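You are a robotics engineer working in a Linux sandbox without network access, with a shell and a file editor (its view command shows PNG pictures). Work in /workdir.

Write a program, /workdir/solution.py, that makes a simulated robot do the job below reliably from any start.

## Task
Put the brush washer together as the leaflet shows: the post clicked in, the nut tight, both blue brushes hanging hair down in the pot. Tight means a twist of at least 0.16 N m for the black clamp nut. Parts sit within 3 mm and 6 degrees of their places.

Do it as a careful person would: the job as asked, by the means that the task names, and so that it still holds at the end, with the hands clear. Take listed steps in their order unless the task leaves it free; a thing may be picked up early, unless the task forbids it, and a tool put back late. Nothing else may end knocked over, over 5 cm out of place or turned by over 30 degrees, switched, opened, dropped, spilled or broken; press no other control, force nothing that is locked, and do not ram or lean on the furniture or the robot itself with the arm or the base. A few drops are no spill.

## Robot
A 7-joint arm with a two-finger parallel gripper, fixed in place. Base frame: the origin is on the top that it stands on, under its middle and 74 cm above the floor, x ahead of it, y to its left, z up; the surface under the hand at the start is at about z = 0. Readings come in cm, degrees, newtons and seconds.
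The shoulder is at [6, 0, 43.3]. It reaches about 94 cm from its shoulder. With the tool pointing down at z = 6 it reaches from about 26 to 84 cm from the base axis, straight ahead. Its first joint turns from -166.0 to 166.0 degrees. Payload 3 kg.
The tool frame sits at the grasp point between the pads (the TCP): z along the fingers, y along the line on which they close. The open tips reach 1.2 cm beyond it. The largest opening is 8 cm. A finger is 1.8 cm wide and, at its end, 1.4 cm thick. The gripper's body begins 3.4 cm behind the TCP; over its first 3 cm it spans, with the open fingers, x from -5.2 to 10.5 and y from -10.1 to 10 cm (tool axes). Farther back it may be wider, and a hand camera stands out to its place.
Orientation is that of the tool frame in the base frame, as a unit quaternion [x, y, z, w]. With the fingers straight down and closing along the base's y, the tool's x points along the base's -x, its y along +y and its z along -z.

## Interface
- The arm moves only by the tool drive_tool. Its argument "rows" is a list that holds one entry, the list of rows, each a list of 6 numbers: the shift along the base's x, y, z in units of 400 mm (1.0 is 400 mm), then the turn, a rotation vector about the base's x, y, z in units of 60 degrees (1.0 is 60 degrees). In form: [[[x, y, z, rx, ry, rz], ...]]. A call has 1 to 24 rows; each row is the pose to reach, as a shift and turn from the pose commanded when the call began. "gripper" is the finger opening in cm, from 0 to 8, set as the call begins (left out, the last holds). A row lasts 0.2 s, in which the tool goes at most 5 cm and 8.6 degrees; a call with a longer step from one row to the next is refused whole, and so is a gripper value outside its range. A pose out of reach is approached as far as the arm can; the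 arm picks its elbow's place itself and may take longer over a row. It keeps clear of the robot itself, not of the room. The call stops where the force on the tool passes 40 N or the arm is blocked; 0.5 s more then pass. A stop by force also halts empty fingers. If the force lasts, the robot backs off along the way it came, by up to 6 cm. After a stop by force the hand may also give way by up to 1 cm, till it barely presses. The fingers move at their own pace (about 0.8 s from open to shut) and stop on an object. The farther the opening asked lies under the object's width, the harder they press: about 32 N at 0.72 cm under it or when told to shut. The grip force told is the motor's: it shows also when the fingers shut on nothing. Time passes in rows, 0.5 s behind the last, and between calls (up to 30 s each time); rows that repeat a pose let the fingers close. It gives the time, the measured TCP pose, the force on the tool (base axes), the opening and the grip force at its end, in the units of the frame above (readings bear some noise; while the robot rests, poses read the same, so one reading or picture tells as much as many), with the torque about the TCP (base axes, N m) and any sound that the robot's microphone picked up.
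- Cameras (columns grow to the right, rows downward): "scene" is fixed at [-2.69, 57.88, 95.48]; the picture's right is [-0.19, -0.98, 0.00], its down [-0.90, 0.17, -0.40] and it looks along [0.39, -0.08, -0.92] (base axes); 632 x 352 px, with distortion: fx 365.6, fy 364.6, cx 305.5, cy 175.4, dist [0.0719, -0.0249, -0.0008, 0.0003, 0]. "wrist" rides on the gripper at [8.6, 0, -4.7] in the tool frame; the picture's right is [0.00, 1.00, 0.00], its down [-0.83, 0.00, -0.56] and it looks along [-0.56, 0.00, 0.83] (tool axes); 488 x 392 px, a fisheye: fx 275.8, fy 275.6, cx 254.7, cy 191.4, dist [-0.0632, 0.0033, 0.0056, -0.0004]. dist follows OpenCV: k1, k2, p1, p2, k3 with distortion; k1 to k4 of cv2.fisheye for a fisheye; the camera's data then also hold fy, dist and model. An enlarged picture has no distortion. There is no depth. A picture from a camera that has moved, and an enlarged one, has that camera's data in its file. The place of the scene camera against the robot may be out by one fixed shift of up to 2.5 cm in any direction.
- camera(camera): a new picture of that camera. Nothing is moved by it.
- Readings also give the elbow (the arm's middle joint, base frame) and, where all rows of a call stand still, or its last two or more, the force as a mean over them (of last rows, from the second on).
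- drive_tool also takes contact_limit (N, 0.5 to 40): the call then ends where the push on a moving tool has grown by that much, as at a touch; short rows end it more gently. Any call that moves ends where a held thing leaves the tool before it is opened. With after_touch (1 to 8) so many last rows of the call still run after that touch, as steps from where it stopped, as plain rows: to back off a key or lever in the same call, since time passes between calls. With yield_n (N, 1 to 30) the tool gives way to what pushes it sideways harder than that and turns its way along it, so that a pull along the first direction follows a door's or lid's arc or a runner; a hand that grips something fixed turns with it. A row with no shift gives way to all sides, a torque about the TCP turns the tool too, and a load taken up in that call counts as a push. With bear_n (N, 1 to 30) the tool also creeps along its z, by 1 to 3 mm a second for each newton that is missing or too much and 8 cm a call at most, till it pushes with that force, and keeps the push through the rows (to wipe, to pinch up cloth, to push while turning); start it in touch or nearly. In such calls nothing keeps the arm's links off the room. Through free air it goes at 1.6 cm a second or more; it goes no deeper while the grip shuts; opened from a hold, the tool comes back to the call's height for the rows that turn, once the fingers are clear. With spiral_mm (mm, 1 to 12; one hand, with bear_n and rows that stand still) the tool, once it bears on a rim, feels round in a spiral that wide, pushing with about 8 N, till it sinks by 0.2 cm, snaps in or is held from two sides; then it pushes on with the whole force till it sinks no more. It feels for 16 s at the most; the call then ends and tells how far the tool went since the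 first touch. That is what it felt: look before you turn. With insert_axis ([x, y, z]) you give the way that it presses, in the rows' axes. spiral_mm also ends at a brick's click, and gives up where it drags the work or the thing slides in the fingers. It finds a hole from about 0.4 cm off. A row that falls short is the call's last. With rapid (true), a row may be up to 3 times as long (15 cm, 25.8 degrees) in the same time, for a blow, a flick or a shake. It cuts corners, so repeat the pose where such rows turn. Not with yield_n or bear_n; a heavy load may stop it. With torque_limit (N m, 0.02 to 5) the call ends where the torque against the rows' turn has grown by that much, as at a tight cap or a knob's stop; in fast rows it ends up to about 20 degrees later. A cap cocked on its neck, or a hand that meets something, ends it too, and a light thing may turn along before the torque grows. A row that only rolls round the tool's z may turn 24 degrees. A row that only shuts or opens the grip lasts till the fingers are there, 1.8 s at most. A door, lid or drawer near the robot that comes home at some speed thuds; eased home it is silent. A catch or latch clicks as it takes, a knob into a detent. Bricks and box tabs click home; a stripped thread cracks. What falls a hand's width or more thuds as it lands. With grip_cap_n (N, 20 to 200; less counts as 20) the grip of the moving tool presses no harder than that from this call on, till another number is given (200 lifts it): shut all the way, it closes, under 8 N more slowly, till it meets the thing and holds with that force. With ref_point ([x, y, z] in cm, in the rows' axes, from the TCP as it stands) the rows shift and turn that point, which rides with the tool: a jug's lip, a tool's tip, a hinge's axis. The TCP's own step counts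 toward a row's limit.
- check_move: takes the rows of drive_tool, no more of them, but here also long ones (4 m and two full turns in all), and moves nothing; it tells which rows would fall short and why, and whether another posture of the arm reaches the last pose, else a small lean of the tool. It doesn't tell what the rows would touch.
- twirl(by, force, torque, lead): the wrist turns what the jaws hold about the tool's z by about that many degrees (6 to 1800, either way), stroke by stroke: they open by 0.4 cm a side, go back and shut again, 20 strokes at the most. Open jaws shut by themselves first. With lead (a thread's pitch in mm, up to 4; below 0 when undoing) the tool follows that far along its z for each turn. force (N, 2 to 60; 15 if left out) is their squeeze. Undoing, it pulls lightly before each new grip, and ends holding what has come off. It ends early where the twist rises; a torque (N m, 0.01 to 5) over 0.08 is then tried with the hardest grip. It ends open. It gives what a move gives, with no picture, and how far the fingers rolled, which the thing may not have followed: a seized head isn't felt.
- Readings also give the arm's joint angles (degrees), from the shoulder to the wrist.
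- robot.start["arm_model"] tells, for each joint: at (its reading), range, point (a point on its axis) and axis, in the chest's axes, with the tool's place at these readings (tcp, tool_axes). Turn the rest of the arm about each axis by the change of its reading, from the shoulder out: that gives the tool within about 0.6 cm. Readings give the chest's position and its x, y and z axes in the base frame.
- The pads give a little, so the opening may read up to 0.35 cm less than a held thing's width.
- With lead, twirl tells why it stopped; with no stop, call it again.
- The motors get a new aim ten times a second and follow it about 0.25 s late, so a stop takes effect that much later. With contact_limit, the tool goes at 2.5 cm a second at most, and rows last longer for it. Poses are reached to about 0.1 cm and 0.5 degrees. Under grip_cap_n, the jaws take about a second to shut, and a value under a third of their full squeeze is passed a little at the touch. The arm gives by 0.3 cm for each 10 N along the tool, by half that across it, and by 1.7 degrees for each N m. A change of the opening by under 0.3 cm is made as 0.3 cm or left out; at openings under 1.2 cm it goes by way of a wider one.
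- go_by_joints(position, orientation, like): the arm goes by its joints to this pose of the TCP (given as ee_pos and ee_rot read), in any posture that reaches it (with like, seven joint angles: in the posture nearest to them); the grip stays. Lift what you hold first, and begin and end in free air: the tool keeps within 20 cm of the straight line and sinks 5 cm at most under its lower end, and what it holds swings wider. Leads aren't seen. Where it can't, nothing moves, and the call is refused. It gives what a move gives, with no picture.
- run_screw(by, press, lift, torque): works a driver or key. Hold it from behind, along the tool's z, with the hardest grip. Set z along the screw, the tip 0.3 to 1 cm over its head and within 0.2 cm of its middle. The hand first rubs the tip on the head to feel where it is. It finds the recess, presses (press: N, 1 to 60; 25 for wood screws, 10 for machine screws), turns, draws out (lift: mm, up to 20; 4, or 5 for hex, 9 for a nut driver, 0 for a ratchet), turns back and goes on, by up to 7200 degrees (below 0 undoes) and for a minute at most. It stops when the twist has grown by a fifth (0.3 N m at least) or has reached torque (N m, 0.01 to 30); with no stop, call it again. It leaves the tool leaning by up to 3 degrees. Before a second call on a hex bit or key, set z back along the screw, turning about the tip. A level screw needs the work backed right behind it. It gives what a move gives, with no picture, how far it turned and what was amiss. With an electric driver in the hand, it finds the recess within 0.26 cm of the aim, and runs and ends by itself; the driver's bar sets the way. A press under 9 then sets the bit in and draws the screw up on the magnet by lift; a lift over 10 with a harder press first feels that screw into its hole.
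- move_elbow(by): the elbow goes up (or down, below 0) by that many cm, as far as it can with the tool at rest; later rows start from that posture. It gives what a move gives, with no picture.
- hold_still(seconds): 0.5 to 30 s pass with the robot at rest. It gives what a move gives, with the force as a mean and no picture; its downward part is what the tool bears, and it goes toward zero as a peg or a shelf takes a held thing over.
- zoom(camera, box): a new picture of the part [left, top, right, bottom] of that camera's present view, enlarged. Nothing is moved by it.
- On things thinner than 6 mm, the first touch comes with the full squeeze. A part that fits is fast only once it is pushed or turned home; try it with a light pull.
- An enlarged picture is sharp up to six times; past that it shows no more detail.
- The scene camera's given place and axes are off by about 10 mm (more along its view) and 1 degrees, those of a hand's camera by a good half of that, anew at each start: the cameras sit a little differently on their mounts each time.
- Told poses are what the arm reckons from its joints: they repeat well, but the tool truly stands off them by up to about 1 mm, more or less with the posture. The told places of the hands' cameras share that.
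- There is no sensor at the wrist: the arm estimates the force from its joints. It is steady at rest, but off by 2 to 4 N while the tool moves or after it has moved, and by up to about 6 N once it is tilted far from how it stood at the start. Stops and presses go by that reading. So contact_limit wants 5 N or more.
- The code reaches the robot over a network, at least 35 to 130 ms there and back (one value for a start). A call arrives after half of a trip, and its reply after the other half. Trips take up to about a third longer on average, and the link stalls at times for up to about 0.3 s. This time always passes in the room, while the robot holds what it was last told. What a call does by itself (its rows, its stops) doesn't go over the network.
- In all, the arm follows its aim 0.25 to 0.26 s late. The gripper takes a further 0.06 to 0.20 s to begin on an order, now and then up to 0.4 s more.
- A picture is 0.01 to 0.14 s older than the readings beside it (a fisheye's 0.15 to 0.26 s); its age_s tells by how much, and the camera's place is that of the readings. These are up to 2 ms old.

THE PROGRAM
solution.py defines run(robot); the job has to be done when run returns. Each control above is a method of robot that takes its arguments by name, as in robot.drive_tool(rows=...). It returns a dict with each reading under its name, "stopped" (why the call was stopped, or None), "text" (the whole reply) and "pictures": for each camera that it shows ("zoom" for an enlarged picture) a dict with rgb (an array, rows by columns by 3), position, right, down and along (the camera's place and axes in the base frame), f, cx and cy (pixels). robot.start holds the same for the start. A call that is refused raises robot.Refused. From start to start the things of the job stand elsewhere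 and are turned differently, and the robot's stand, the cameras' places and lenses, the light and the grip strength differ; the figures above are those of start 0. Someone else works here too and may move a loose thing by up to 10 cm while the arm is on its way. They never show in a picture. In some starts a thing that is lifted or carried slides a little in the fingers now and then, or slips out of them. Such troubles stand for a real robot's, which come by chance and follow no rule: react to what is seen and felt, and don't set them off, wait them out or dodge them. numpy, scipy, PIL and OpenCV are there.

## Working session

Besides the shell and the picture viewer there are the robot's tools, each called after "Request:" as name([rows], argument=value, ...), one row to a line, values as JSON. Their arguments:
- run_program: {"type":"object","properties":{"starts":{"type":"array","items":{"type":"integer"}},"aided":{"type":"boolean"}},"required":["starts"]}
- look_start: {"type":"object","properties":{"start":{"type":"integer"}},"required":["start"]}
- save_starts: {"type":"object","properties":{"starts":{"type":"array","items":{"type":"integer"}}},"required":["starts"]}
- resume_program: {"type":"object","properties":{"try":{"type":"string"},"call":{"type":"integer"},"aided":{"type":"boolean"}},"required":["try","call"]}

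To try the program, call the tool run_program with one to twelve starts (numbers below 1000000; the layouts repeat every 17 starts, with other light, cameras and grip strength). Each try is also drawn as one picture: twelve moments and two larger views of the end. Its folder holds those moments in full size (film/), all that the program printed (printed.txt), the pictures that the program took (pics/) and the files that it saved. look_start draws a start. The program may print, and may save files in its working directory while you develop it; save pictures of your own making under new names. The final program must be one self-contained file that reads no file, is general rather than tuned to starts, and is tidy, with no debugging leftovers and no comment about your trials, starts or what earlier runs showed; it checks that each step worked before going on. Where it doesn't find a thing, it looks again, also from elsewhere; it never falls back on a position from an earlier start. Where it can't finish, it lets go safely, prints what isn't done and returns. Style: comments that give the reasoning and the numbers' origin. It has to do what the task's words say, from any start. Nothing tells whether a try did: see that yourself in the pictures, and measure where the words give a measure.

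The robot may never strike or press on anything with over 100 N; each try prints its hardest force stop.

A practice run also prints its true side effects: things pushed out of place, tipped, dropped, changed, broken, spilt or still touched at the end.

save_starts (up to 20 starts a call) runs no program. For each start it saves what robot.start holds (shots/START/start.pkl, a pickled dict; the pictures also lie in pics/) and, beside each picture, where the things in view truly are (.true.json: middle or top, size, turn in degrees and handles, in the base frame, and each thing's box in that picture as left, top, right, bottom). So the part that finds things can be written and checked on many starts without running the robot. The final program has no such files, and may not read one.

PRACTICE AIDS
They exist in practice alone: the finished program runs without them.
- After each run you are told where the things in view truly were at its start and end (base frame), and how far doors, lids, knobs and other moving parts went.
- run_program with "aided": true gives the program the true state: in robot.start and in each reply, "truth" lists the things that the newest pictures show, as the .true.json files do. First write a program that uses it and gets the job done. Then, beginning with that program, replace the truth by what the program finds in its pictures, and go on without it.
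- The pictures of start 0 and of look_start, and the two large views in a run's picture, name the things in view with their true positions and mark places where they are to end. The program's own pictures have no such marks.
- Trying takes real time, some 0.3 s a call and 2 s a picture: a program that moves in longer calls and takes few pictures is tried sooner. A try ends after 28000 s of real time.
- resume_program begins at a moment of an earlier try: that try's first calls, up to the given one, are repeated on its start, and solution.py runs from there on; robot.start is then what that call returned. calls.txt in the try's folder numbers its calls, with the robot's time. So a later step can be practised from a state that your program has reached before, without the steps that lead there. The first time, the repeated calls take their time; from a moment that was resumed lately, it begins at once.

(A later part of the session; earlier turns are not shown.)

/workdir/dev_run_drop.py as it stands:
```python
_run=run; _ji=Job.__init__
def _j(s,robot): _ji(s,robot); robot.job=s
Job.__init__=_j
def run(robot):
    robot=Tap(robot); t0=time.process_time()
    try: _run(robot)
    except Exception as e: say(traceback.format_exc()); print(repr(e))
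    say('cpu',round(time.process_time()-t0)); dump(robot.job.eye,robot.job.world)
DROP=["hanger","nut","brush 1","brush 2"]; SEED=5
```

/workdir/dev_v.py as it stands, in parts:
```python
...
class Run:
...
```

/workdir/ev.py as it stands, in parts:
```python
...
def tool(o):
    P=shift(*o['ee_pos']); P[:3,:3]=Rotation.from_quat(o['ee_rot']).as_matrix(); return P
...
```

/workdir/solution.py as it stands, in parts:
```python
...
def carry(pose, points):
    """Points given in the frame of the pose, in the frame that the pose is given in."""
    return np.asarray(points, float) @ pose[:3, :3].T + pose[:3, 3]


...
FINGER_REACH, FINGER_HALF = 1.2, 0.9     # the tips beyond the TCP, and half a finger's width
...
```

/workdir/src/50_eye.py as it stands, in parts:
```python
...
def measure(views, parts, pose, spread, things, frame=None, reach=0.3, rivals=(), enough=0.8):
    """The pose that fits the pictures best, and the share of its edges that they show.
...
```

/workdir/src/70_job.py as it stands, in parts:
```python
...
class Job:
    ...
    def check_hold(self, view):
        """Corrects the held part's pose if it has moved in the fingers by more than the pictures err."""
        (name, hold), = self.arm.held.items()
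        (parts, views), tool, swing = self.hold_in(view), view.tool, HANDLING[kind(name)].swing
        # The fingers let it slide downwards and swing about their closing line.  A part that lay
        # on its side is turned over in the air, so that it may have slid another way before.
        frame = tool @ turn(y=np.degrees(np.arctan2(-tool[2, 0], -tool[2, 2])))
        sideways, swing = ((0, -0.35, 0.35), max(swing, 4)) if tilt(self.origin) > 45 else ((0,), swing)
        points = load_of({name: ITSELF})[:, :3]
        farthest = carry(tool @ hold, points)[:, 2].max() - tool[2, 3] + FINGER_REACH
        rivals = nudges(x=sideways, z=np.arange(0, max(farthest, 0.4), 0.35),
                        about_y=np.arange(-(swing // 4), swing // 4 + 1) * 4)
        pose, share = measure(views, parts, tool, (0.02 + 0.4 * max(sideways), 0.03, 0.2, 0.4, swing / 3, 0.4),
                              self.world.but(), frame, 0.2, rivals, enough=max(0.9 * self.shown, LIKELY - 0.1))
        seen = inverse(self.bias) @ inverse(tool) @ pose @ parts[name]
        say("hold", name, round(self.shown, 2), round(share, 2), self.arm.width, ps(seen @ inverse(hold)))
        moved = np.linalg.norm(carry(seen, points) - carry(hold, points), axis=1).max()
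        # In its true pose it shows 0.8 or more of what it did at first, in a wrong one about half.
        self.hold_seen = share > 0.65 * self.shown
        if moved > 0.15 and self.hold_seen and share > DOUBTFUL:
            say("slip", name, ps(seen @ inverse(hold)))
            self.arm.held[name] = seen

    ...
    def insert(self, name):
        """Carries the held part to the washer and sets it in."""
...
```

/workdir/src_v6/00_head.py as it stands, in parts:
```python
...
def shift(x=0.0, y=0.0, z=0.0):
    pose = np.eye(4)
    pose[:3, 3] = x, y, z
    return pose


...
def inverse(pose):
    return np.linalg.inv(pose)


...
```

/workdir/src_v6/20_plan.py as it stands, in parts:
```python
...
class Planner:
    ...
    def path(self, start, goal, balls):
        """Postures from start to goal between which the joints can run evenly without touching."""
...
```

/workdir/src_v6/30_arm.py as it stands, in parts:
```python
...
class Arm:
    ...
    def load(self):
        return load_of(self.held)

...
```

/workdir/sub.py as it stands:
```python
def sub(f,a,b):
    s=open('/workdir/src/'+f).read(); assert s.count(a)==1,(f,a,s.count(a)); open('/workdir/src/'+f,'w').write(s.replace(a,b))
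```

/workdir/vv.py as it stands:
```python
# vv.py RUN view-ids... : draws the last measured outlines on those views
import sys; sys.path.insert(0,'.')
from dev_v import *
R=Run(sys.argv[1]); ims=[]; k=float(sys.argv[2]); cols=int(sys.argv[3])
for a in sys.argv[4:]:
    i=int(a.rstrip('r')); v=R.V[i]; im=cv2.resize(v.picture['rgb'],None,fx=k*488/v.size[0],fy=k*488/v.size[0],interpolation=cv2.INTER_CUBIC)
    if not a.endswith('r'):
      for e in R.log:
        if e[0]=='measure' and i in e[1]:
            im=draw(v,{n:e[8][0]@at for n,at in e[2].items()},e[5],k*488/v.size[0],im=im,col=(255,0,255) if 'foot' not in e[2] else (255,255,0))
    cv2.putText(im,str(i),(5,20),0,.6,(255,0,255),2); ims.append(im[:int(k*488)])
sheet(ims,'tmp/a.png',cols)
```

Request:
run_program(starts=[300,302,303,304,305,307], aided=true)

```text
start 300: the program ran to its end; ended at 1853 s after 1003 calls; force stops 0; side effects: none; picture: runs/030_start300/film.png
truly, at the start (base frame, cm): brush washer foot middle [52.1, 17.9, 0.9], turned 82.0 degrees; steel rinsing pot middle [29.7, 9.4, 3.0], turned 115.0 degrees; rinsing sieve middle [45.3, 2.1, 3.5], turned -107.0 degrees; red brush hanger middle [77.1, 28.0, 0.5], turned -151.0 degrees; blue wash brush middle [48.9, -9.2, 1.6], turned -21.0 degrees; blue wash brush middle [53.4, -10.9, 1.6], turned -21.0 degrees; square washer post middle [59.0, 34.1, 7.3], turned -162.0 degrees; black clamp nut middle [72.8, 39.0, 0.7], turned 46.0 degrees; double brush rest middle [50.9, -10.6, 0.8], turned -111.0 degrees
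truly, at the end (base frame, cm): brush washer foot middle [52.1, 17.9, 0.9], turned 82.0 degrees; steel rinsing pot middle [52.6, 20.4, 4.0], turned -132.0 degrees; rinsing sieve middle [52.5, 20.4, 4.9], turned -88.0 degrees; red brush hanger middle [52.0, 16.4, 11.9], turned 82.0 degrees; blue wash brush middle [48.9, -9.2, 1.6], turned -21.0 degrees; blue wash brush middle [53.4, -10.9, 1.6], turned -21.0 degrees; square washer post middle [51.3, 12.4, 7.1], turned 172.0 degrees; black clamp nut middle [51.9, 15.9, 13.1], turned -155.0 degrees
Setback: the sieve slipped out of the fingers.
Setback: the hanger slipped out of the fingers.
Setback: the nut slipped out of the fingers.
Setback: the nut did not go into its place.
Setback: the nut can't be brought to its place as it is held.
Setback: the nut could not be turned (the jaws are shut, and hold nothing).
Setback: the nut was not found.
Setback: the nut was not found.
Setback: the nut was not found.
Setback: the nut was not found.
Setback: the nut was not found.
Setback: the nut was not found.
Not done: nut, brush 1, brush 2 not mounted.

start 302: the program ran to its end; ended at 2653 s after 1206 calls; force stops 0; side effects: none; picture: runs/030_start302/film.png
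truly, at the start (base frame, cm): brush washer foot middle [13.7, 49.8, 0.9], turned 94.0 degrees; steel rinsing pot middle [15.8, 31.7, 3.0], turned -89.0 degrees; rinsing sieve middle [-0.6, 39.9, 3.5], turned 155.0 degrees; red brush hanger middle [1.5, 74.7, 0.5], turned -85.0 degrees; blue wash brush middle [34.6, 36.3, 1.6], turned 36.0 degrees; blue wash brush middle [38.5, 39.1, 1.6], turned 36.0 degrees; square washer post middle [6.4, 64.3, 7.3], turned -84.0 degrees; black clamp nut middle [25.3, 67.2, 0.7], turned -55.0 degrees; small peg block middle [6.4, 64.3, 1.0], turned -84.0 degrees; double brush rest middle [36.9, 37.2, 0.8], turned -54.0 degrees
truly, at the end (base frame, cm): brush washer foot middle [13.7, 49.8, 0.9], turned 94.0 degrees; steel rinsing pot middle [13.6, 52.4, 4.0], turned -85.0 degrees; rinsing sieve middle [13.5, 52.3, 4.9], turned 128.0 degrees; red brush hanger middle [13.8, 48.4, 12.0], turned 94.0 degrees; blue wash brush middle [34.6, 36.3, 1.6], turned 36.0 degrees; blue wash brush middle [38.5, 39.1, 1.6], turned 36.0 degrees; square washer post middle [14.1, 44.3, 7.1], turned -86.0 degrees; black clamp nut middle [13.0, 50.9, 12.9], turned -3.0 degrees
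Setback: the hanger slipped out of the fingers.
Setback: the nut slipped out of the fingers.
Setback: the nut was not found.
Setback: the nut can't be gripped where it is.
Setback: the nut can't be gripped where it is.
Setback: the nut can't be gripped where it is.
Setback: the nut can't be gripped where it is.
Setback: the nut can't be gripped where it is.
Setback: the nut was not found.
Setback: the nut was not found.
Setback: the nut was not found.
Not done: nut, brush 1, brush 2 not mounted.

start 303: the program ran to its end; ended at 1480 s after 912 calls; force stops 1, the hardest at 40 N; side effects: none; picture: runs/030_start303/film.png
truly, at the start (base frame, cm): brush washer foot middle [46.8, -25.2, 0.9], turned -159.0 degrees; steel rinsing pot middle [28.2, -10.7, 3.0], turned -41.0 degrees; rinsing sieve middle [24.8, -24.6, 3.5], turned 159.0 degrees; red brush hanger middle [74.6, -21.8, 0.5], turned -155.0 degrees; blue wash brush middle [20.4, -34.6, 1.6], turned -75.0 degrees; blue wash brush middle [21.7, -39.2, 1.6], turned -75.0 degrees; square washer post middle [50.0, -9.2, 7.3], turned 161.0 degrees; black clamp nut middle [61.1, -35.7, 0.7], turned -71.0 degrees; double brush rest middle [20.5, -37.0, 0.8], turned -165.0 degrees; leaflet middle [68.2, -52.2, 13.3], turned -170.0 degrees; small peg block middle [50.0, -9.2, 1.0], turned 161.0 degrees
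truly, at the end (base frame, cm): brush washer foot middle [46.8, -25.2, 0.9], turned -159.0 degrees; steel rinsing pot middle [44.5, -26.1, 4.0], turned -137.0 degrees; rinsing sieve middle [44.5, -26.1, 4.9], turned -179.0 degrees; red brush hanger middle [48.2, -24.6, 12.3], turned -160.0 degrees; blue wash brush middle [20.1, -33.6, 1.6], turned -70.0 degrees; blue wash brush middle [20.7, -34.8, 1.6], turned -69.0 degrees; square washer post middle [52.0, -23.3, 7.1], turned 111.0 degrees; black clamp nut middle [52.0, -23.3, 13.5], turned 53.0 degrees
Setback: the hand met something on its way to the pot.
Setback: the nut slipped out of the fingers.
Setback: the brush 1 slipped out of the fingers.
Setback: the brush 1 can't be gripped where it is.
Setback: the hand met something on its way to the brush 1.
Setback: the hand met something on its way to the brush 1.
Setback: the hand met something on its way to the brush 1.
Setback: the hand met something on its way to the brush 1.
Setback: the hand met something on its way to the brush 1.
Setback: the hand met something on its way to the brush 1.
Setback: the hand met something on its way to the brush 1.
Setback: the hand met something on its way to the brush 1.
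Not done: brush 1, brush 2 not mounted.

start 304: the program ran to its end; ended at 2250 s after 1163 calls; force stops 0; side effects: none; picture: runs/030_start304/film.png
truly, at the start (base frame, cm): brush washer foot middle [48.8, 16.3, 0.9], turned 100.0 degrees; steel rinsing pot middle [51.5, -2.2, 3.0], turned 23.0 degrees; rinsing sieve middle [78.3, 6.2, 3.5], turned -18.0 degrees; red brush hanger middle [19.8, 8.4, 0.5], turned -1.0 degrees; blue wash brush middle [73.9, 22.9, 1.6], turned 90.0 degrees; blue wash brush middle [73.9, 27.7, 1.6], turned 90.0 degrees; square washer post middle [35.9, 12.6, 7.3], turned 17.0 degrees; black clamp nut middle [61.3, 26.3, 0.7], turned -79.0 degrees; small peg block middle [35.9, 12.6, 1.0], turned 17.0 degrees
truly, at the end (base frame, cm): brush washer foot middle [48.8, 16.3, 0.9], turned 100.0 degrees; steel rinsing pot middle [48.3, 18.8, 4.0], turned 62.0 degrees; rinsing sieve middle [48.3, 18.8, 4.9], turned -9.0 degrees; red brush hanger middle [49.1, 14.9, 11.9], turned 100.0 degrees; blue wash brush middle [73.9, 22.9, 1.6], turned 90.0 degrees; blue wash brush middle [73.9, 27.7, 1.6], turned 90.0 degrees; square washer post middle [49.8, 10.9, 7.1], turned 10.0 degrees; black clamp nut middle [49.8, 13.2, 13.3], turned 22.0 degrees; leaflet middle [14.9, 34.7, 13.3], turned 13.0 degrees
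Setback: the hanger slipped out of the fingers.
Setback: the nut slipped out of the fingers.
Setback: the nut did not go into its place.
Setback: the nut can't be brought to its place as it is held.
Setback: the nut could not be turned (the jaws are shut, and hold nothing).
Setback: the nut was not found.
Setback: the nut can't be gripped where it is.
Setback: the nut can't be gripped where it is.
Setback: the nut can't be gripped where it is.
Setback: the nut can't be gripped where it is.
Setback: the nut was not found.
Not done: nut, brush 1, brush 2 not mounted.

start 305: the program ran to its end; ended at 1732 s after 1072 calls; force stops 0; side effects: bw brush1 on the floor; picture: runs/030_start305/film.png
truly, at the start (base frame, cm): brush washer foot middle [55.5, 22.2, 0.9], turned 97.0 degrees; steel rinsing pot middle [54.1, 41.5, 3.0], turned 26.0 degrees; rinsing sieve middle [87.6, 23.1, 3.5], turned 155.0 degrees; red brush hanger middle [30.4, 37.8, 0.5], turned -37.0 degrees; blue wash brush middle [70.9, 35.1, 1.6], turned 90.0 degrees; blue wash brush middle [70.9, 39.9, 1.6], turned 90.0 degrees; square washer post middle [39.3, 19.9, 7.3], turned -35.0 degrees; black clamp nut middle [30.1, 13.9, 0.7], turned -50.0 degrees; small peg block middle [39.3, 19.9, 1.0], turned -35.0 degrees; leaflet middle [22.7, 57.2, 13.3], turned 1.0 degrees
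truly, at the end (base frame, cm): brush washer foot middle [55.5, 22.1, 0.9], turned 97.0 degrees; steel rinsing pot middle [55.3, 24.6, 4.0], turned 3.0 degrees; rinsing sieve middle [55.3, 24.6, 4.9], turned -48.0 degrees; red brush hanger middle [55.7, 20.7, 12.3], turned 96.0 degrees; blue wash brush middle [57.2, 24.8, 12.8], turned -113.0 degrees; blue wash brush middle [76.0, 49.1, -73.3], turned 10.0 degrees; square washer post middle [56.1, 16.7, 7.1], turned 7.0 degrees; black clamp nut middle [56.1, 16.7, 13.5], turned -55.0 degrees
Setback: the hanger slipped out of the fingers.
Setback: the hanger slipped out of the fingers.
Setback: the hanger slipped out of the fingers.
Setback: the hanger slipped out of the fingers.
Setback: the nut slipped out of the fingers.
Setback: the brush 1 slipped out of the fingers.
Setback: the hand met something on its way to the brush 2.
Setback: the brush 2 slipped out of the fingers.
Setback: the brush 2 was not found.
Setback: the brush 2 was not found.
Setback: the brush 2 was not found.
Setback: the brush 2 was not found.
Setback: the brush 2 was not found.
Setback: the brush 2 was not found.
Setback: the brush 2 was not found.
Setback: the brush 2 was not found.
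Not done: brush 2 not mounted.

start 307: the program ran to its end; ended at 1587 s after 1025 calls; force stops 0; side effects: none; picture: runs/030_start307/film.png
truly, at the start (base frame, cm): brush washer foot middle [19.8, 51.2, 0.9], turned -47.0 degrees; steel rinsing pot middle [21.5, 33.5, 3.0], turned -10.0 degrees; rinsing sieve middle [26.9, 22.1, 3.5], turned -123.0 degrees; red brush hanger middle [14.8, 79.9, 0.5], turned -98.0 degrees; blue wash brush middle [36.8, 27.8, 1.6], turned 0.0 degrees; blue wash brush middle [41.6, 27.9, 1.6], turned 0.0 degrees; square washer post middle [23.2, 68.0, 7.3], turned -117.0 degrees; black clamp nut middle [31.9, 69.7, 0.7], turned 61.0 degrees; double brush rest middle [39.2, 27.2, 0.8], turned -90.0 degrees; leaflet middle [54.6, 66.7, 13.3], turned -88.0 degrees
truly, at the end (base frame, cm): brush washer foot middle [19.8, 51.2, 0.9], turned -47.0 degrees; steel rinsing pot middle [21.5, 49.5, 4.0], turned 4.0 degrees; rinsing sieve middle [21.6, 49.4, 4.9], turned -107.0 degrees; red brush hanger middle [18.8, 52.3, 12.3], turned -47.0 degrees; blue wash brush middle [20.0, 48.1, 12.8], turned 34.0 degrees; blue wash brush middle [22.9, 50.9, 12.8], turned 133.0 degrees; square washer post middle [16.0, 55.2, 7.1], turned -137.0 degrees; black clamp nut middle [16.0, 55.2, 13.5], turned 166.0 degrees
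Setback: the sieve slipped out of the fingers.
Setback: the hanger slipped out of the fingers.
Setback: the nut slipped out of the fingers.
Setback: the brush 1 slipped out of the fingers.
Setback: the brush 2 slipped out of the fingers.
Setback: the hand met something on its way to the brush 2.
Setback: the hand met something on its way to the brush 2.
Setback: the hand met something on its way to the brush 2.
Setback: the hand met something on its way to the brush 2.
Setback: the hand met something on its way to the brush 2.
Setback: the hand met something on its way to the brush 2.
The brush washer is put together.
```

```bash
cd /workdir; for s in 300 304; do python ev.py 030_start$s 0-9999 | awk '/DROP nut/{p=1} p' | grep -v ' try \| foot \| vantage\| bias' | head -34 | cut -c1-140; echo; done
```

```text
375 v135 DROP nut  H(-0.03 0.12 -0.01) t0
378 v135 setback the nut slipped out of the fingers 
378 v135 == nut 1 
412 v146 examine nut 0.59 [0.07 0.08 1.47 0.04 179.98 0.05] 
412 v146 plan nut [] [] 
412 v146 plan nut [] [] 
412 v146 plan nut [0.7] [[-0.0 0.0 0.11 0.0 0.0 -0.0]] 
417 v148 sight nut 0.55 [-0.01 0.0 -0.04 0.01 -0.0 0.0] 
422 v150 near nut 0.6 0.63 [0.04 -0.0 -0.03 0.01 -0.0 0.01] 
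424 v150 width nut 2.69 [-0.85  1.13  0.92]  H(-0.01 -0.03 -0.19) t180
431 v154 hold nut 0.58 0.58 2.69 [0.07 -0.01 -0.05 0.03 0.4 -0.0]  H(0.01 -0.06 -0.29) t180
436 v156 hold nut 0.58 0.62 2.69 [0.06 -0.01 -0.04 0.01 0.38 -0.0]  H(-0.01 -0.04 -0.26) t180
440 v158 hold nut 0.58 0.61 2.69 [0.06 -0.01 -0.05 0.08 0.36 -0.0]  H(-0.00 -0.06 -0.30) t180
443 v159 lower True 0.24 [-0.02 0.03 -0.24 0.23 0.03 0.18] [-0.4  1.8  1.4]  F(0.12 -0.15 -0.10)
443 v159 miss nut 0.04 0.24 
445 v159 plan nut [] [] 
445 v159 plan nut [] [] 
445 v159 plan nut [] [] 
445 v159 plan nut [] [] 
445 v159 plan nut [7.9] [[0.0 0.0 -0.34 -23.51 -23.51 -87.75]] 
452 v161 sight nut 0.6 [-0.03 0.13 -0.04 -0.01 -0.0 0.01] 
457 v163 near nut 0.65 0.66 [-0.01 -0.08 -0.09 -0.04 0.0 0.02] 
459 v163 width nut 2.69 [-0.99  0.03 -0.29]  H(-0.11 -0.10 -0.03) t180
466 v167 hold nut 0.66 0.65 2.69 [0.06 -0.02 -0.06 -0.02 0.35 0.01]  H(-0.09 -0.03 -0.13) t180
473 v169 hold nut 0.66 0.65 2.64 [-0.13 0.01 0.12 -0.09 0.59 0.05]  H(-0.11 0.03 0.03) t89
473 v169 slip nut [-0.13 0.01 0.12 -0.09 0.59 0.05]  H(-0.11 0.03 0.03) t89
477 v171 hold nut 0.66 0.7 2.64 [-1.43 -0.01 0.92 -0.05 4.25 0.03]  H(-1.50 -0.01 0.95) t89
477 v171 slip nut [-1.43 -0.01 0.92 -0.05 4.25 0.03]  H(-1.50 -0.01 0.95) t89
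480 v172 lower False -0.67 [-0.56 0.01 0.35 0.05 -0.12 0.21] [ 2.3  0.4 -2. ]  H(-1.48 -0.04 0.91) t94 F(0.01 -0.05 -0.20)
480 v172 miss nut 0.04 -0.67  H(-1.48 -0.04 0.91) t94
480 v172 setback the nut did not go into its place  H(-1.48 -0.04 0.91) t94
480 v172 == nut 2  H(-1.48 -0.04 0.91) t94
480 v172 miss nut 23.08 -10.14  H(-1.48 -0.04 0.91) t94
484 v174 hold nut 0.66 0.66 2.64 [-0.09 0.0 0.06 0.0 0.08 -0.03]  H(-1.43 -0.02 0.91) t94

326 v115 DROP nut  H(0.10 0.03 -0.15) t0
329 v115 setback the nut slipped out of the fingers 
329 v115 == nut 1 
361 v126 examine nut 0.61 [0.16 -0.15 1.47 0.2 176.66 7.43] 
361 v126 plan nut [] [] 
361 v126 plan nut [] [] 
361 v126 plan nut [1.4] [[-0.04 0.06 -0.06 3.93 14.65 -29.83]] 
367 v128 sight nut 0.6 [-0.01 0.01 -0.02 -0.01 0.01 -0.12] 
372 v130 near nut 0.66 0.67 [0.01 0.01 -0.04 -0.02 0.06 -0.48] 
374 v130 width nut 2.57 [ 0.16 -0.73  0.11]  H(0.02 -0.04 -0.18) t180
381 v134 hold nut 0.71 0.77 2.56 [-0.01 0.01 -0.03 0.11 2.17 0.03]  H(0.01 -0.03 -0.19) t180
389 v136 hold nut 0.71 0.68 2.56 [-0.05 0.0 0.0 0.1 2.04 0.03]  H(0.09 -0.03 -0.22) t175
393 v138 hold nut 0.71 0.67 2.56 [-0.03 0.01 -0.02 0.06 2.4 0.02]  H(0.03 -0.01 -0.19) t175
395 v138 lower True 0.33 [0.13 0.0 -0.3 -0.08 -0.03 0.48] [ 1.2 -0.4  0.8]  F(0.11 0.02 0.18)
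395 v138 miss nut 0.05 0.33 
397 v138 plan nut [] [] 
397 v138 plan nut [] [] 
397 v138 plan nut [] [] 
397 v138 plan nut [] [] 
397 v138 plan nut [8.4] [[0.0 0.0 -0.34 -23.51 -23.51 -87.75]] 
404 v140 sight nut 0.64 [0.01 0.19 -0.02 -0.01 0.0 -0.0] 
409 v142 near nut 0.68 0.62 [0.01 -0.01 -0.05 -0.01 0.01 0.0] 
411 v142 width nut 2.65 [-0.03 -1.78  0.38]  H(-0.15 -0.00 0.10) t180
418 v146 hold nut 0.73 0.69 2.65 [0.08 0.01 -0.08 -0.15 0.37 0.09]  H(-0.22 -0.05 0.07) t180
424 v148 hold nut 0.73 0.77 2.65 [-1.2 0.02 0.68 0.03 3.94 -0.01]  H(-1.30 0.00 0.78) t90
424 v148 slip nut [-1.2 0.02 0.68 0.03 3.94 -0.01]  H(-1.30 0.00 0.78) t90
428 v150 hold nut 0.73 0.76 2.65 [0.01 -0.0 -0.0 -0.06 -0.16 0.05]  H(-1.32 0.03 0.68) t94
431 v151 lower False -0.67 [-0.58 -0.01 0.33 0.19 0.04 0.26] [ 1.3 -1.5  0. ]  H(-1.32 0.07 0.70) t94 F(0.07 -0.06 0.27)
431 v151 miss nut 0.05 -0.67  H(-1.32 0.07 0.70) t94
431 v151 setback the nut did not go into its place  H(-1.32 0.07 0.70) t94
431 v151 == nut 2  H(-1.32 0.07 0.70) t94
431 v151 miss nut 14.27 -10.14  H(-1.32 0.07 0.70) t94
435 v153 hold nut 0.73 0.72 2.65 [-0.32 0.0 0.22 -0.09 -0.3 0.05]  H(-1.61 0.09 0.90) t94
435 v153 slip nut [-0.32 0.0 0.22 -0.09 -0.3 0.05]  H(-1.61 0.09 0.90) t94
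```

```bash
cd /workdir; cat > tmp/t63.py <<'E'
import sys; sys.path.insert(0,'.')
from ev import *
N=0
for r in sorted(glob.glob('runs/0[123]*')):
    try: d=pickle.load(open(r+'/log.pkl','rb'))
    except Exception: continue
    N+=1; t0=None; forced=False; clock=0; k=0; lastcall=None
    for e in d['log']:
        if e[0]=='call':
            clock=e[4].get('clock',clock); lastcall=e
            if 'ee_pos' in e[4]: p=np.array(e[4]['ee_pos'])
        if e[0]=='say':
            if e[1].startswith('width'): t0=clock; p0=p; forced=False; k+=1
            if e[1].startswith('DROP'): forced=True
            if e[1].startswith('setback') and 'slipped out' in e[1] and not forced:
                print(r[5:],e[1][12:20],'grip',k,'%.0fs after'%(clock-t0),lastcall[2],(p-p0).round(0),'t=%d'%clock)
print(N)
E
python tmp/t63.py
```

```text
015_start7 pot slip grip 1 316s after camera [ 13. -42.   5.] t=411
016_start16 sieve sl grip 2 4s after drive_tool [-0.  0.  9.] t=173
016_start6 pot slip grip 1 7s after go_by_joints [-13.   5.   5.] t=98
017_start101 sieve sl grip 2 4s after drive_tool [0. 0. 8.] t=142
017_start103 sieve sl grip 2 4s after drive_tool [ 0. -0.  8.] t=134
017_start104 nut slip grip 5 24s after drive_tool [  2. -10.  17.] t=287
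021_start101 sieve sl grip 4 11s after go_by_joints [-15.   1.  13.] t=317
021_start101 sieve sl grip 5 8s after go_by_joints [ 2.  1. 16.] t=388
021_start101 sieve sl grip 6 8s after go_by_joints [-5.  4. 14.] t=461
023_start6 sieve sl grip 5 4s after drive_tool [-0.  0.  7.] t=439
023_start7 post sli grip 7 3s after drive_tool [-0. -0.  4.] t=939
024_start15 sieve sl grip 4 8s after go_by_joints [-4.  6. 14.] t=371
026_start203 sieve sl grip 2 10s after go_by_joints [-10.   3.  16.] t=172
026_start203 hanger s grip 5 3s after drive_tool [-0. -0.  5.] t=476
027_start209 sieve sl grip 2 7s after go_by_joints [3. 4. 9.] t=271
027_start211 pot slip grip 1 6s after go_by_joints [ 3.  2. 11.] t=105
027_start215 post sli grip 3 3s after drive_tool [ 0. -0.  4.] t=216
028_start307 sieve sl grip 2 7s after go_by_joints [ 1. 17. 12.] t=301
030_start300 sieve sl grip 2 3s after drive_tool [-0.  0.  5.] t=160
030_start305 hanger s grip 5 3s after drive_tool [-0. -0.  4.] t=361
030_start305 hanger s grip 6 6s after go_by_joints [ 4. -0.  7.] t=435
030_start305 hanger s grip 7 3s after drive_tool [-0. -0.  4.] t=506
030_start307 sieve sl grip 2 7s after go_by_joints [1. 3. 9.] t=157
91
```

```bash
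cd /workdir; python ev.py 030_start305 0-9999 | awk '/DROP hanger/{p=1} p' | grep -v ' try \| foot \| vantage\| bias\| sight\| near' | head -30 | cut -c1-140; echo;  python ev.py 030_start302 0-9999 | awk '/DROP hanger/{p=1} p' | grep -v ' try \| foot \| vantage\| bias\| sight\| near' | head -24 | cut -c1-140
```

```text
204 v75 DROP hanger  H(-0.10 0.02 -0.37) t5
207 v75 setback the hanger slipped out of the fingers 
207 v75 == hanger 1 
239 v86 examine hanger 0.9 [-0.01 0.1 0.1 0.03 -0.13 -0.18] 
239 v86 plan hanger [1.6] [[7.95 0.0 1.24 0.04 -0.0 -0.01]] 
252 v90 width hanger 6.37 [-0.12  0.18  0.69]  H(-0.02 0.00 -0.01) t0
256 v92 setback the hanger slipped out of the fingers 
256 v92 == hanger 2 
288 v103 examine hanger 0.86 [0.01 0.1 0.05 0.03 -0.06 -0.1] 
288 v103 plan hanger [1.6] [[7.95 0.0 1.29 0.04 -0.0 0.04]] 
301 v107 width hanger 6.37 [0.4  0.36 0.04]  H(-0.03 0.01 -0.02) t0
308 v111 hold hanger 0.86 0.86 6.37 [-0.01 0.0 -0.02 0.19 0.16 -0.04]  H(-0.06 0.04 0.01) t0
309 v111 setback the hanger slipped out of the fingers 
309 v111 == hanger 3 
341 v122 examine hanger 0.89 [-0.06 0.04 0.08 0.03 -0.1 0.35] 
341 v122 plan hanger [1.6] [[7.95 0.0 1.26 0.04 0.0 -0.0]] 
354 v126 width hanger 6.37 [ 0.06 -0.09 -1.21]  H(-0.05 0.05 -0.03) t0
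358 v128 setback the hanger slipped out of the fingers 
358 v128 == hanger 4 
390 v139 examine hanger 0.87 [-0.01 0.13 0.08 -0.01 -0.07 -0.46] 
390 v139 plan hanger [1.6] [[7.95 -0.0 1.26 0.04 0.0 0.0]] 
403 v143 width hanger 6.37 [ 0.21  0.63 -0.12]  H(-0.04 0.02 -0.02) t0
410 v147 hold hanger 0.81 0.84 6.37 [0.0 -0.0 -0.01 0.01 -0.23 -0.03]  H(-0.08 0.00 0.01) t0
416 v149 hold hanger 0.81 0.87 6.37 [-0.01 -0.01 -0.02 -0.08 -0.0 -0.0]  H(-0.09 0.02 0.02) t0
421 v152 hold hanger 0.81 0.87 6.37 [-0.01 -0.01 -0.02 -0.04 -0.01 0.0]  H(-0.08 0.04 -0.01) t0
425 v153 wobble None [ 0.4  1.4 -1.3]  H(-0.03 0.02 -0.01) t1
426 v153 lower False -0.06 [0.01 0.03 0.06 0.19 -0.48 0.06] [0.1 0.8 3.9]  H(-0.00 0.04 0.04) t2 F(0.03 -0.08 -0.04)
429 v155 hold hanger 0.81 0.9 6.37 [0.0 -0.01 -0.02 -0.1 -0.88 0.01]  H(-0.01 0.02 -0.03) t2
429 v155 slip hanger [0.0 -0.01 -0.02 -0.1 -0.88 0.01]  H(-0.01 0.02 -0.03) t2
430 v156 miss hanger 0.03 0.14 

205 v76 DROP hanger  H(0.01 0.10 -0.10) t0
208 v76 setback the hanger slipped out of the fingers 
208 v76 == hanger 1 
240 v87 examine hanger 0.81 [0.07 0.17 0.07 0.05 -0.04 -0.81] 
240 v87 plan hanger [] [] 
240 v87 plan hanger [] [] 
240 v87 plan hanger [1.4] [[4.0 0.0 1.28 0.0 -0.0 -0.0]] 
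253 v91 width hanger 5.5 [-1.29 -0.42 -0.09]  H(-0.04 0.05 -0.08) t0
260 v95 hold hanger 0.91 0.91 5.5 [-0.02 -0.01 0.02 -0.05 -0.17 -0.07]  H(0.04 0.08 -0.03) t0
266 v97 hold hanger 0.91 0.91 5.5 [-0.02 -0.01 0.02 -0.03 -0.15 -0.08]  H(0.05 0.02 -0.06) t0
270 v99 hold hanger 0.91 0.92 5.5 [-0.02 -0.01 0.02 -0.04 -0.19 -0.09]  H(-0.03 -0.00 -0.02) t0
274 v100 wobble None [-0.4  0.4 -0.6]  H(0.04 0.00 -0.07) t0
275 v100 lower True 0.1 [-0.06 0.03 -0.1 0.02 -0.26 -0.1] [-1.7  0.8  0.7]  H(-0.05 -0.01 -0.06) t0 F(0.08 0.07 0.15)
278 v102 hold hanger 0.91 0.91 5.5 [-0.01 -0.01 -0.01 -0.04 0.04 0.01] 
278 v102 miss hanger 0.07 0.07 
280 v102 plan hanger [0.9] [[7.95 -0.0 1.35 0.0 0.0 0.0]] 
292 v106 width hanger 6.36 [-2.06 -0.65  0.79]  H(0.07 -0.01 -0.11) t0
298 v109 hold hanger 0.85 0.87 6.36 [-0.02 0.0 0.01 -0.05 0.04 -0.01]  H(0.10 -0.02 -0.15) t0
303 v110 hold hanger 0.85 0.87 6.36 [-0.01 0.0 0.01 -0.14 -0.0 -0.03]  H(-0.01 -0.03 -0.13) t0
307 v112 hold hanger 0.85 0.86 6.36 [-0.01 0.0 0.02 -0.1 0.02 -0.01]  H(-0.05 -0.03 -0.08) t0
310 v113 hold hanger 0.85 0.87 6.36 [-0.01 0.01 0.02 -0.13 -0.02 -0.04]  H(-0.05 -0.11 -0.09) t0
313 v113 wobble None [-3.1 -1.9  0.2]  H(-0.04 -0.02 -0.01) t1
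314 v113 lower False -0.09 [0.02 0.09 0.09 -0.34 0.31 0.35] [-3.1 -3.3  3.7]  H(-0.03 -0.02 0.01) t2 F(0.22 0.11 0.48)
316 v114 hold hanger 0.85 0.88 6.36 [-0.01 0.01 0.0 -0.06 1.56 -0.05] 
```

```bash
cd /workdir; python vv.py 030_start300 0.8 4 165 167 169 171 165r 167r 169r 171r; python - <<'E'
import sys; sys.path.insert(0,'.')
from ev import *
R=Run('030_start300')
for e in R.log:
    if e[0]=='measure' and e[1][0] in (165,167,169,171):
        views=[R.V[i] for i in e[1]]; o=[]
        for z in (-.35,0,.35,.7,1.05,1.4,1.75):
            fr=e[6]; p=fr@shift(z=z)@inverse(fr)@e[3]
            q,s=measure(views,e[2],p,e[4],e[5],fr,e[7]); o.append('%.2f@%.2f'%(s,(inverse(fr)@q@inverse(e[3])@fr)[2,3]))
        print(e[1],o)
E
```

```text
[165] ['0.24@-0.39', '0.66@-0.05', '0.33@0.38', '0.27@0.72', '0.29@1.11', '0.10@1.41', '0.00@1.75']
[167] ['0.44@-0.44', '0.65@-0.02', '0.24@0.35', '0.13@0.71', '0.15@1.06', '0.14@1.45', '0.05@1.75']
[169] ['0.43@-0.44', '0.65@0.17', '0.54@0.28', '0.41@0.45', '0.37@1.10', '0.40@1.65', '0.42@1.85']
[171] ['0.62@-0.04', '0.57@0.01', '0.58@0.21', '0.51@0.27', '0.46@1.41', '0.60@1.65', '0.50@1.97']
```

View /workdir/tmp/a.png

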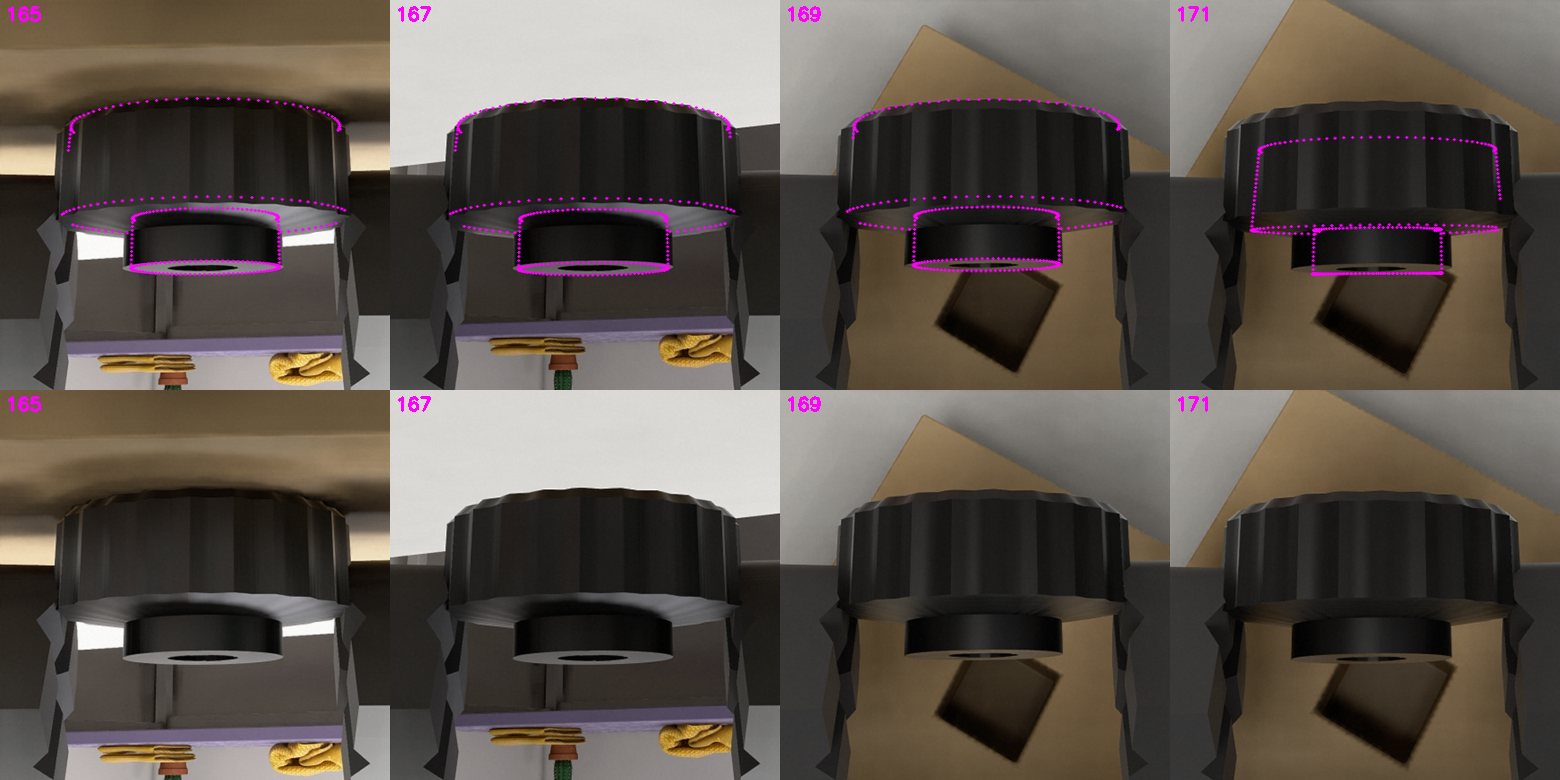

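```bash
cd /workdir; python - <<'E'
from sub import sub
sub('70_job.py','''        farthest = carry(tool @ hold, points)[:, 2].max() - tool[2, 3] + FINGER_REACH
''','''        # It is still between them: its top, or the nut's widest line, hasn't passed their tips.
        farthest = carry(tool @ hold, points)[:, 2].max() - tool[2, 3] + FINGER_REACH
        farthest = min(farthest, 1.0) if name == "nut" else farthest
''')
E
sed -i '$d' dev_run_drop.py; echo 'DROP=["nut"]; SEED=7' >> dev_run_drop.py; sh mk.sh dev_run_drop.py; tail -2 solution.py
```

```text
    say('cpu',round(time.process_time()-t0)); dump(robot.job.eye,robot.job.world)
DROP=["nut"]; SEED=7
```

Request:
run_program(starts=[300,304,305,308,309,310], aided=true)

```text
start 300: the program ran to its end; ended at 1534 s after 955 calls; force stops 0; side effects: none; picture: runs/031_start300/film.png
truly, at the start (base frame, cm): brush washer foot middle [52.1, 17.9, 0.9], turned 82.0 degrees; steel rinsing pot middle [29.7, 9.4, 3.0], turned 115.0 degrees; rinsing sieve middle [45.3, 2.1, 3.5], turned -107.0 degrees; red brush hanger middle [77.1, 28.0, 0.5], turned -151.0 degrees; blue wash brush middle [48.9, -9.2, 1.6], turned -21.0 degrees; blue wash brush middle [53.4, -10.9, 1.6], turned -21.0 degrees; square washer post middle [59.0, 34.1, 7.3], turned -162.0 degrees; black clamp nut middle [72.8, 39.0, 0.7], turned 46.0 degrees; double brush rest middle [50.9, -10.6, 0.8], turned -111.0 degrees
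truly, at the end (base frame, cm): brush washer foot middle [53.9, 18.5, 0.9], turned 95.0 degrees; steel rinsing pot middle [53.8, 21.0, 4.0], turned -118.0 degrees; rinsing sieve middle [53.7, 21.0, 4.9], turned -64.0 degrees; red brush hanger middle [54.1, 17.1, 12.3], turned 94.0 degrees; blue wash brush middle [55.7, 21.2, 12.8], turned -85.0 degrees; blue wash brush middle [51.9, 20.8, 12.8], turned -85.0 degrees; square washer post middle [54.4, 13.1, 7.1], turned -175.0 degrees; black clamp nut middle [54.4, 13.1, 13.5], turned 86.0 degrees
Setback: the sieve slipped out of the fingers.
Setback: the sieve is not between the fingers.
Setback: the nut slipped out of the fingers.
Setback: the nut has moved.
Setback: the nut could not be turned (the jaws are shut, and hold nothing).
Setback: the nut was not found.
The brush washer is put together.

start 304: the program ran to its end; ended at 715 s after 452 calls; force stops 0; side effects: none; picture: runs/031_start304/film.png
truly, at the start (base frame, cm): brush washer foot middle [48.8, 16.3, 0.9], turned 100.0 degrees; steel rinsing pot middle [51.5, -2.2, 3.0], turned 23.0 degrees; rinsing sieve middle [78.3, 6.2, 3.5], turned -18.0 degrees; red brush hanger middle [19.8, 8.4, 0.5], turned -1.0 degrees; blue wash brush middle [73.9, 22.9, 1.6], turned 90.0 degrees; blue wash brush middle [73.9, 27.7, 1.6], turned 90.0 degrees; square washer post middle [35.9, 12.6, 7.3], turned 17.0 degrees; black clamp nut middle [61.3, 26.3, 0.7], turned -79.0 degrees; small peg block middle [35.9, 12.6, 1.0], turned 17.0 degrees
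truly, at the end (base frame, cm): brush washer foot middle [48.7, 16.3, 0.9], turned 100.0 degrees; steel rinsing pot middle [48.4, 18.8, 4.0], turned 63.0 degrees; rinsing sieve middle [48.3, 18.7, 4.9], turned -8.0 degrees; red brush hanger middle [49.1, 14.9, 12.3], turned 99.0 degrees; blue wash brush middle [46.5, 18.4, 12.8], turned -6.0 degrees; blue wash brush middle [50.6, 19.1, 12.8], turned -131.0 degrees; square washer post middle [49.7, 10.9, 7.1], turned 10.0 degrees; black clamp nut middle [49.7, 10.9, 13.5], turned -118.0 degrees
The brush washer is put together.

start 305: the program ran to its end; ended at 1322 s after 821 calls; force stops 0; side effects: none; picture: runs/031_start305/film.png
truly, at the start (base frame, cm): brush washer foot middle [55.5, 22.2, 0.9], turned 97.0 degrees; steel rinsing pot middle [54.1, 41.5, 3.0], turned 26.0 degrees; rinsing sieve middle [87.6, 23.1, 3.5], turned 155.0 degrees; red brush hanger middle [30.4, 37.8, 0.5], turned -37.0 degrees; blue wash brush middle [70.9, 35.1, 1.6], turned 90.0 degrees; blue wash brush middle [70.9, 39.9, 1.6], turned 90.0 degrees; square washer post middle [39.3, 19.9, 7.3], turned -35.0 degrees; black clamp nut middle [30.1, 13.9, 0.7], turned -50.0 degrees; small peg block middle [39.3, 19.9, 1.0], turned -35.0 degrees; leaflet middle [22.7, 57.2, 13.3], turned 1.0 degrees
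truly, at the end (base frame, cm): 
Setback: the sieve slipped out of the fingers.
Setback: the sieve slipped out of the fingers.
Setback: the post has slid out of its grip.
Setback: the hanger slipped out of the fingers.
Setback: the nut slipped out of the fingers.
Setback: the nut can't be gripped where it is.
Setback: the nut can't be gripped where it is.
Setback: the nut can't be gripped where it is.
Setback: the nut can't be gripped where it is.
Setback: the nut can't be gripped where it is.
Setback: the nut can't be gripped where it is.
Setback: the nut can't be gripped where it is.
Setback: the nut can't be gripped where it is.
Setback: the nut can't be gripped where it is.
Not done: nut, brush 1, brush 2 not mounted.

start 308: the program ran to its end; ended at 931 s after 635 calls; force stops 0; side effects: none; picture: runs/031_start308/film.png
truly, at the start (base frame, cm): brush washer foot middle [19.4, 47.7, 0.9], turned 38.0 degrees; steel rinsing pot middle [38.8, 45.3, 3.0], turned 27.0 degrees; rinsing sieve middle [44.6, 73.1, 3.5], turned 58.0 degrees; red brush hanger middle [-11.5, 36.5, 0.5], turned 20.0 degrees; blue wash brush middle [18.7, 65.6, 1.6], turned 115.0 degrees; blue wash brush middle [16.7, 70.0, 1.6], turned 115.0 degrees; square washer post middle [10.3, 36.0, 7.3], turned 16.0 degrees; black clamp nut middle [12.2, 54.1, 0.7], turned -77.0 degrees; small peg block middle [10.3, 36.0, 1.0], turned 16.0 degrees
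truly, at the end (base frame, cm): brush washer foot middle [19.4, 47.8, 0.9], turned 38.0 degrees; steel rinsing pot middle [21.4, 49.3, 4.0], turned 36.0 degrees; rinsing sieve middle [21.3, 49.2, 4.9], turned -174.0 degrees; red brush hanger middle [18.3, 46.9, 12.0], turned 37.0 degrees; blue wash brush middle [18.2, 65.4, 1.6], turned 109.0 degrees; blue wash brush middle [16.5, 69.9, 1.6], turned 109.0 degrees; square washer post middle [15.0, 44.4, 7.1], turned 37.0 degrees; black clamp nut middle [10.9, 35.5, 3.3], turned -107.0 degrees
Setback: the nut slipped out of the fingers.
Setback: the nut can't be gripped where it is.
Setback: the nut can't be gripped where it is.
Setback: the nut can't be gripped where it is.
Setback: the nut can't be gripped where it is.
Setback: the nut can't be gripped where it is.
Setback: the nut can't be gripped where it is.
Setback: the nut can't be gripped where it is.
Setback: the nut can't be gripped where it is.
Setback: the nut can't be gripped where it is.
Not done: nut, brush 1, brush 2 not mounted.

start 309: the program ran to its end; ended at 1280 s after 791 calls; force stops 0; side effects: none; picture: runs/031_start309/film.png
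truly, at the start (base frame, cm): brush washer foot middle [49.6, 30.4, 0.9], turned -78.0 degrees; steel rinsing pot middle [37.9, 20.6, 3.0], turned -143.0 degrees; rinsing sieve middle [64.7, 9.4, 3.5], turned 25.0 degrees; red brush hanger middle [77.7, 44.1, 0.5], turned -125.0 degrees; blue wash brush middle [44.8, 7.5, 1.6], turned -78.0 degrees; blue wash brush middle [45.8, 2.8, 1.6], turned -78.0 degrees; square washer post middle [59.7, 40.6, 7.3], turned -147.0 degrees; black clamp nut middle [67.6, 20.5, 0.7], turned -107.0 degrees
truly, at the end (base frame, cm): brush washer foot middle [49.6, 30.4, 0.9], turned -78.0 degrees; steel rinsing pot middle [50.2, 28.1, 4.0], turned -161.0 degrees; rinsing sieve middle [50.1, 28.0, 4.9], turned 38.0 degrees; red brush hanger middle [49.3, 31.9, 12.0], turned -78.0 degrees; blue wash brush middle [44.8, 7.5, 1.6], turned -78.0 degrees; blue wash brush middle [45.8, 2.8, 1.6], turned -78.0 degrees; square washer post middle [48.4, 35.8, 7.1], turned -168.0 degrees; black clamp nut middle [59.0, 41.1, 3.3], turned 34.0 degrees
Setback: the nut slipped out of the fingers.
Setback: the nut is not between the fingers.
Setback: the nut can't be gripped where it is.
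Setback: the nut can't be gripped where it is.
Setback: the nut can't be gripped where it is.
Setback: the nut can't be gripped where it is.
Setback: the nut can't be gripped where it is.
Setback: the nut can't be gripped where it is.
Setback: the nut can't be gripped where it is.
Setback: the nut can't be gripped where it is.
Not done: nut, brush 1, brush 2 not mounted.

start 310: the program ran to its end; ended at 818 s after 503 calls; force stops 0; side effects: none; picture: runs/031_start310/film.png
truly, at the start (base frame, cm): brush washer foot middle [9.0, 50.5, 0.9], turned 22.0 degrees; steel rinsing pot middle [18.3, 24.9, 3.0], turned 1.0 degrees; rinsing sieve middle [27.7, 44.2, 3.5], turned -176.0 degrees; red brush hanger middle [30.6, 77.5, 0.5], turned -88.0 degrees; blue wash brush middle [42.6, 43.2, 1.6], turned -31.0 degrees; blue wash brush middle [46.7, 40.7, 1.6], turned -31.0 degrees; square washer post middle [23.5, 56.7, 7.3], turned -92.0 degrees; black clamp nut middle [31.4, 66.2, 0.7], turned 164.0 degrees; small peg block middle [23.5, 56.7, 1.0], turned -92.0 degrees; double brush rest middle [44.3, 41.5, 0.8], turned -121.0 degrees
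truly, at the end (base frame, cm): brush washer foot middle [9.0, 50.4, 0.9], turned 22.0 degrees; steel rinsing pot middle [11.3, 51.6, 4.0], turned 56.0 degrees; rinsing sieve middle [11.3, 51.4, 4.9], turned -124.0 degrees; red brush hanger middle [7.6, 49.9, 12.3], turned 21.0 degrees; blue wash brush middle [12.1, 49.4, 12.8], turned -158.0 degrees; blue wash brush middle [10.5, 53.2, 12.8], turned -158.0 degrees; square washer post middle [3.9, 48.4, 7.1], turned -68.0 degrees; black clamp nut middle [3.9, 48.4, 13.5], turned 161.0 degrees
Setback: the nut slipped out of the fingers.
The brush washer is put together.
```

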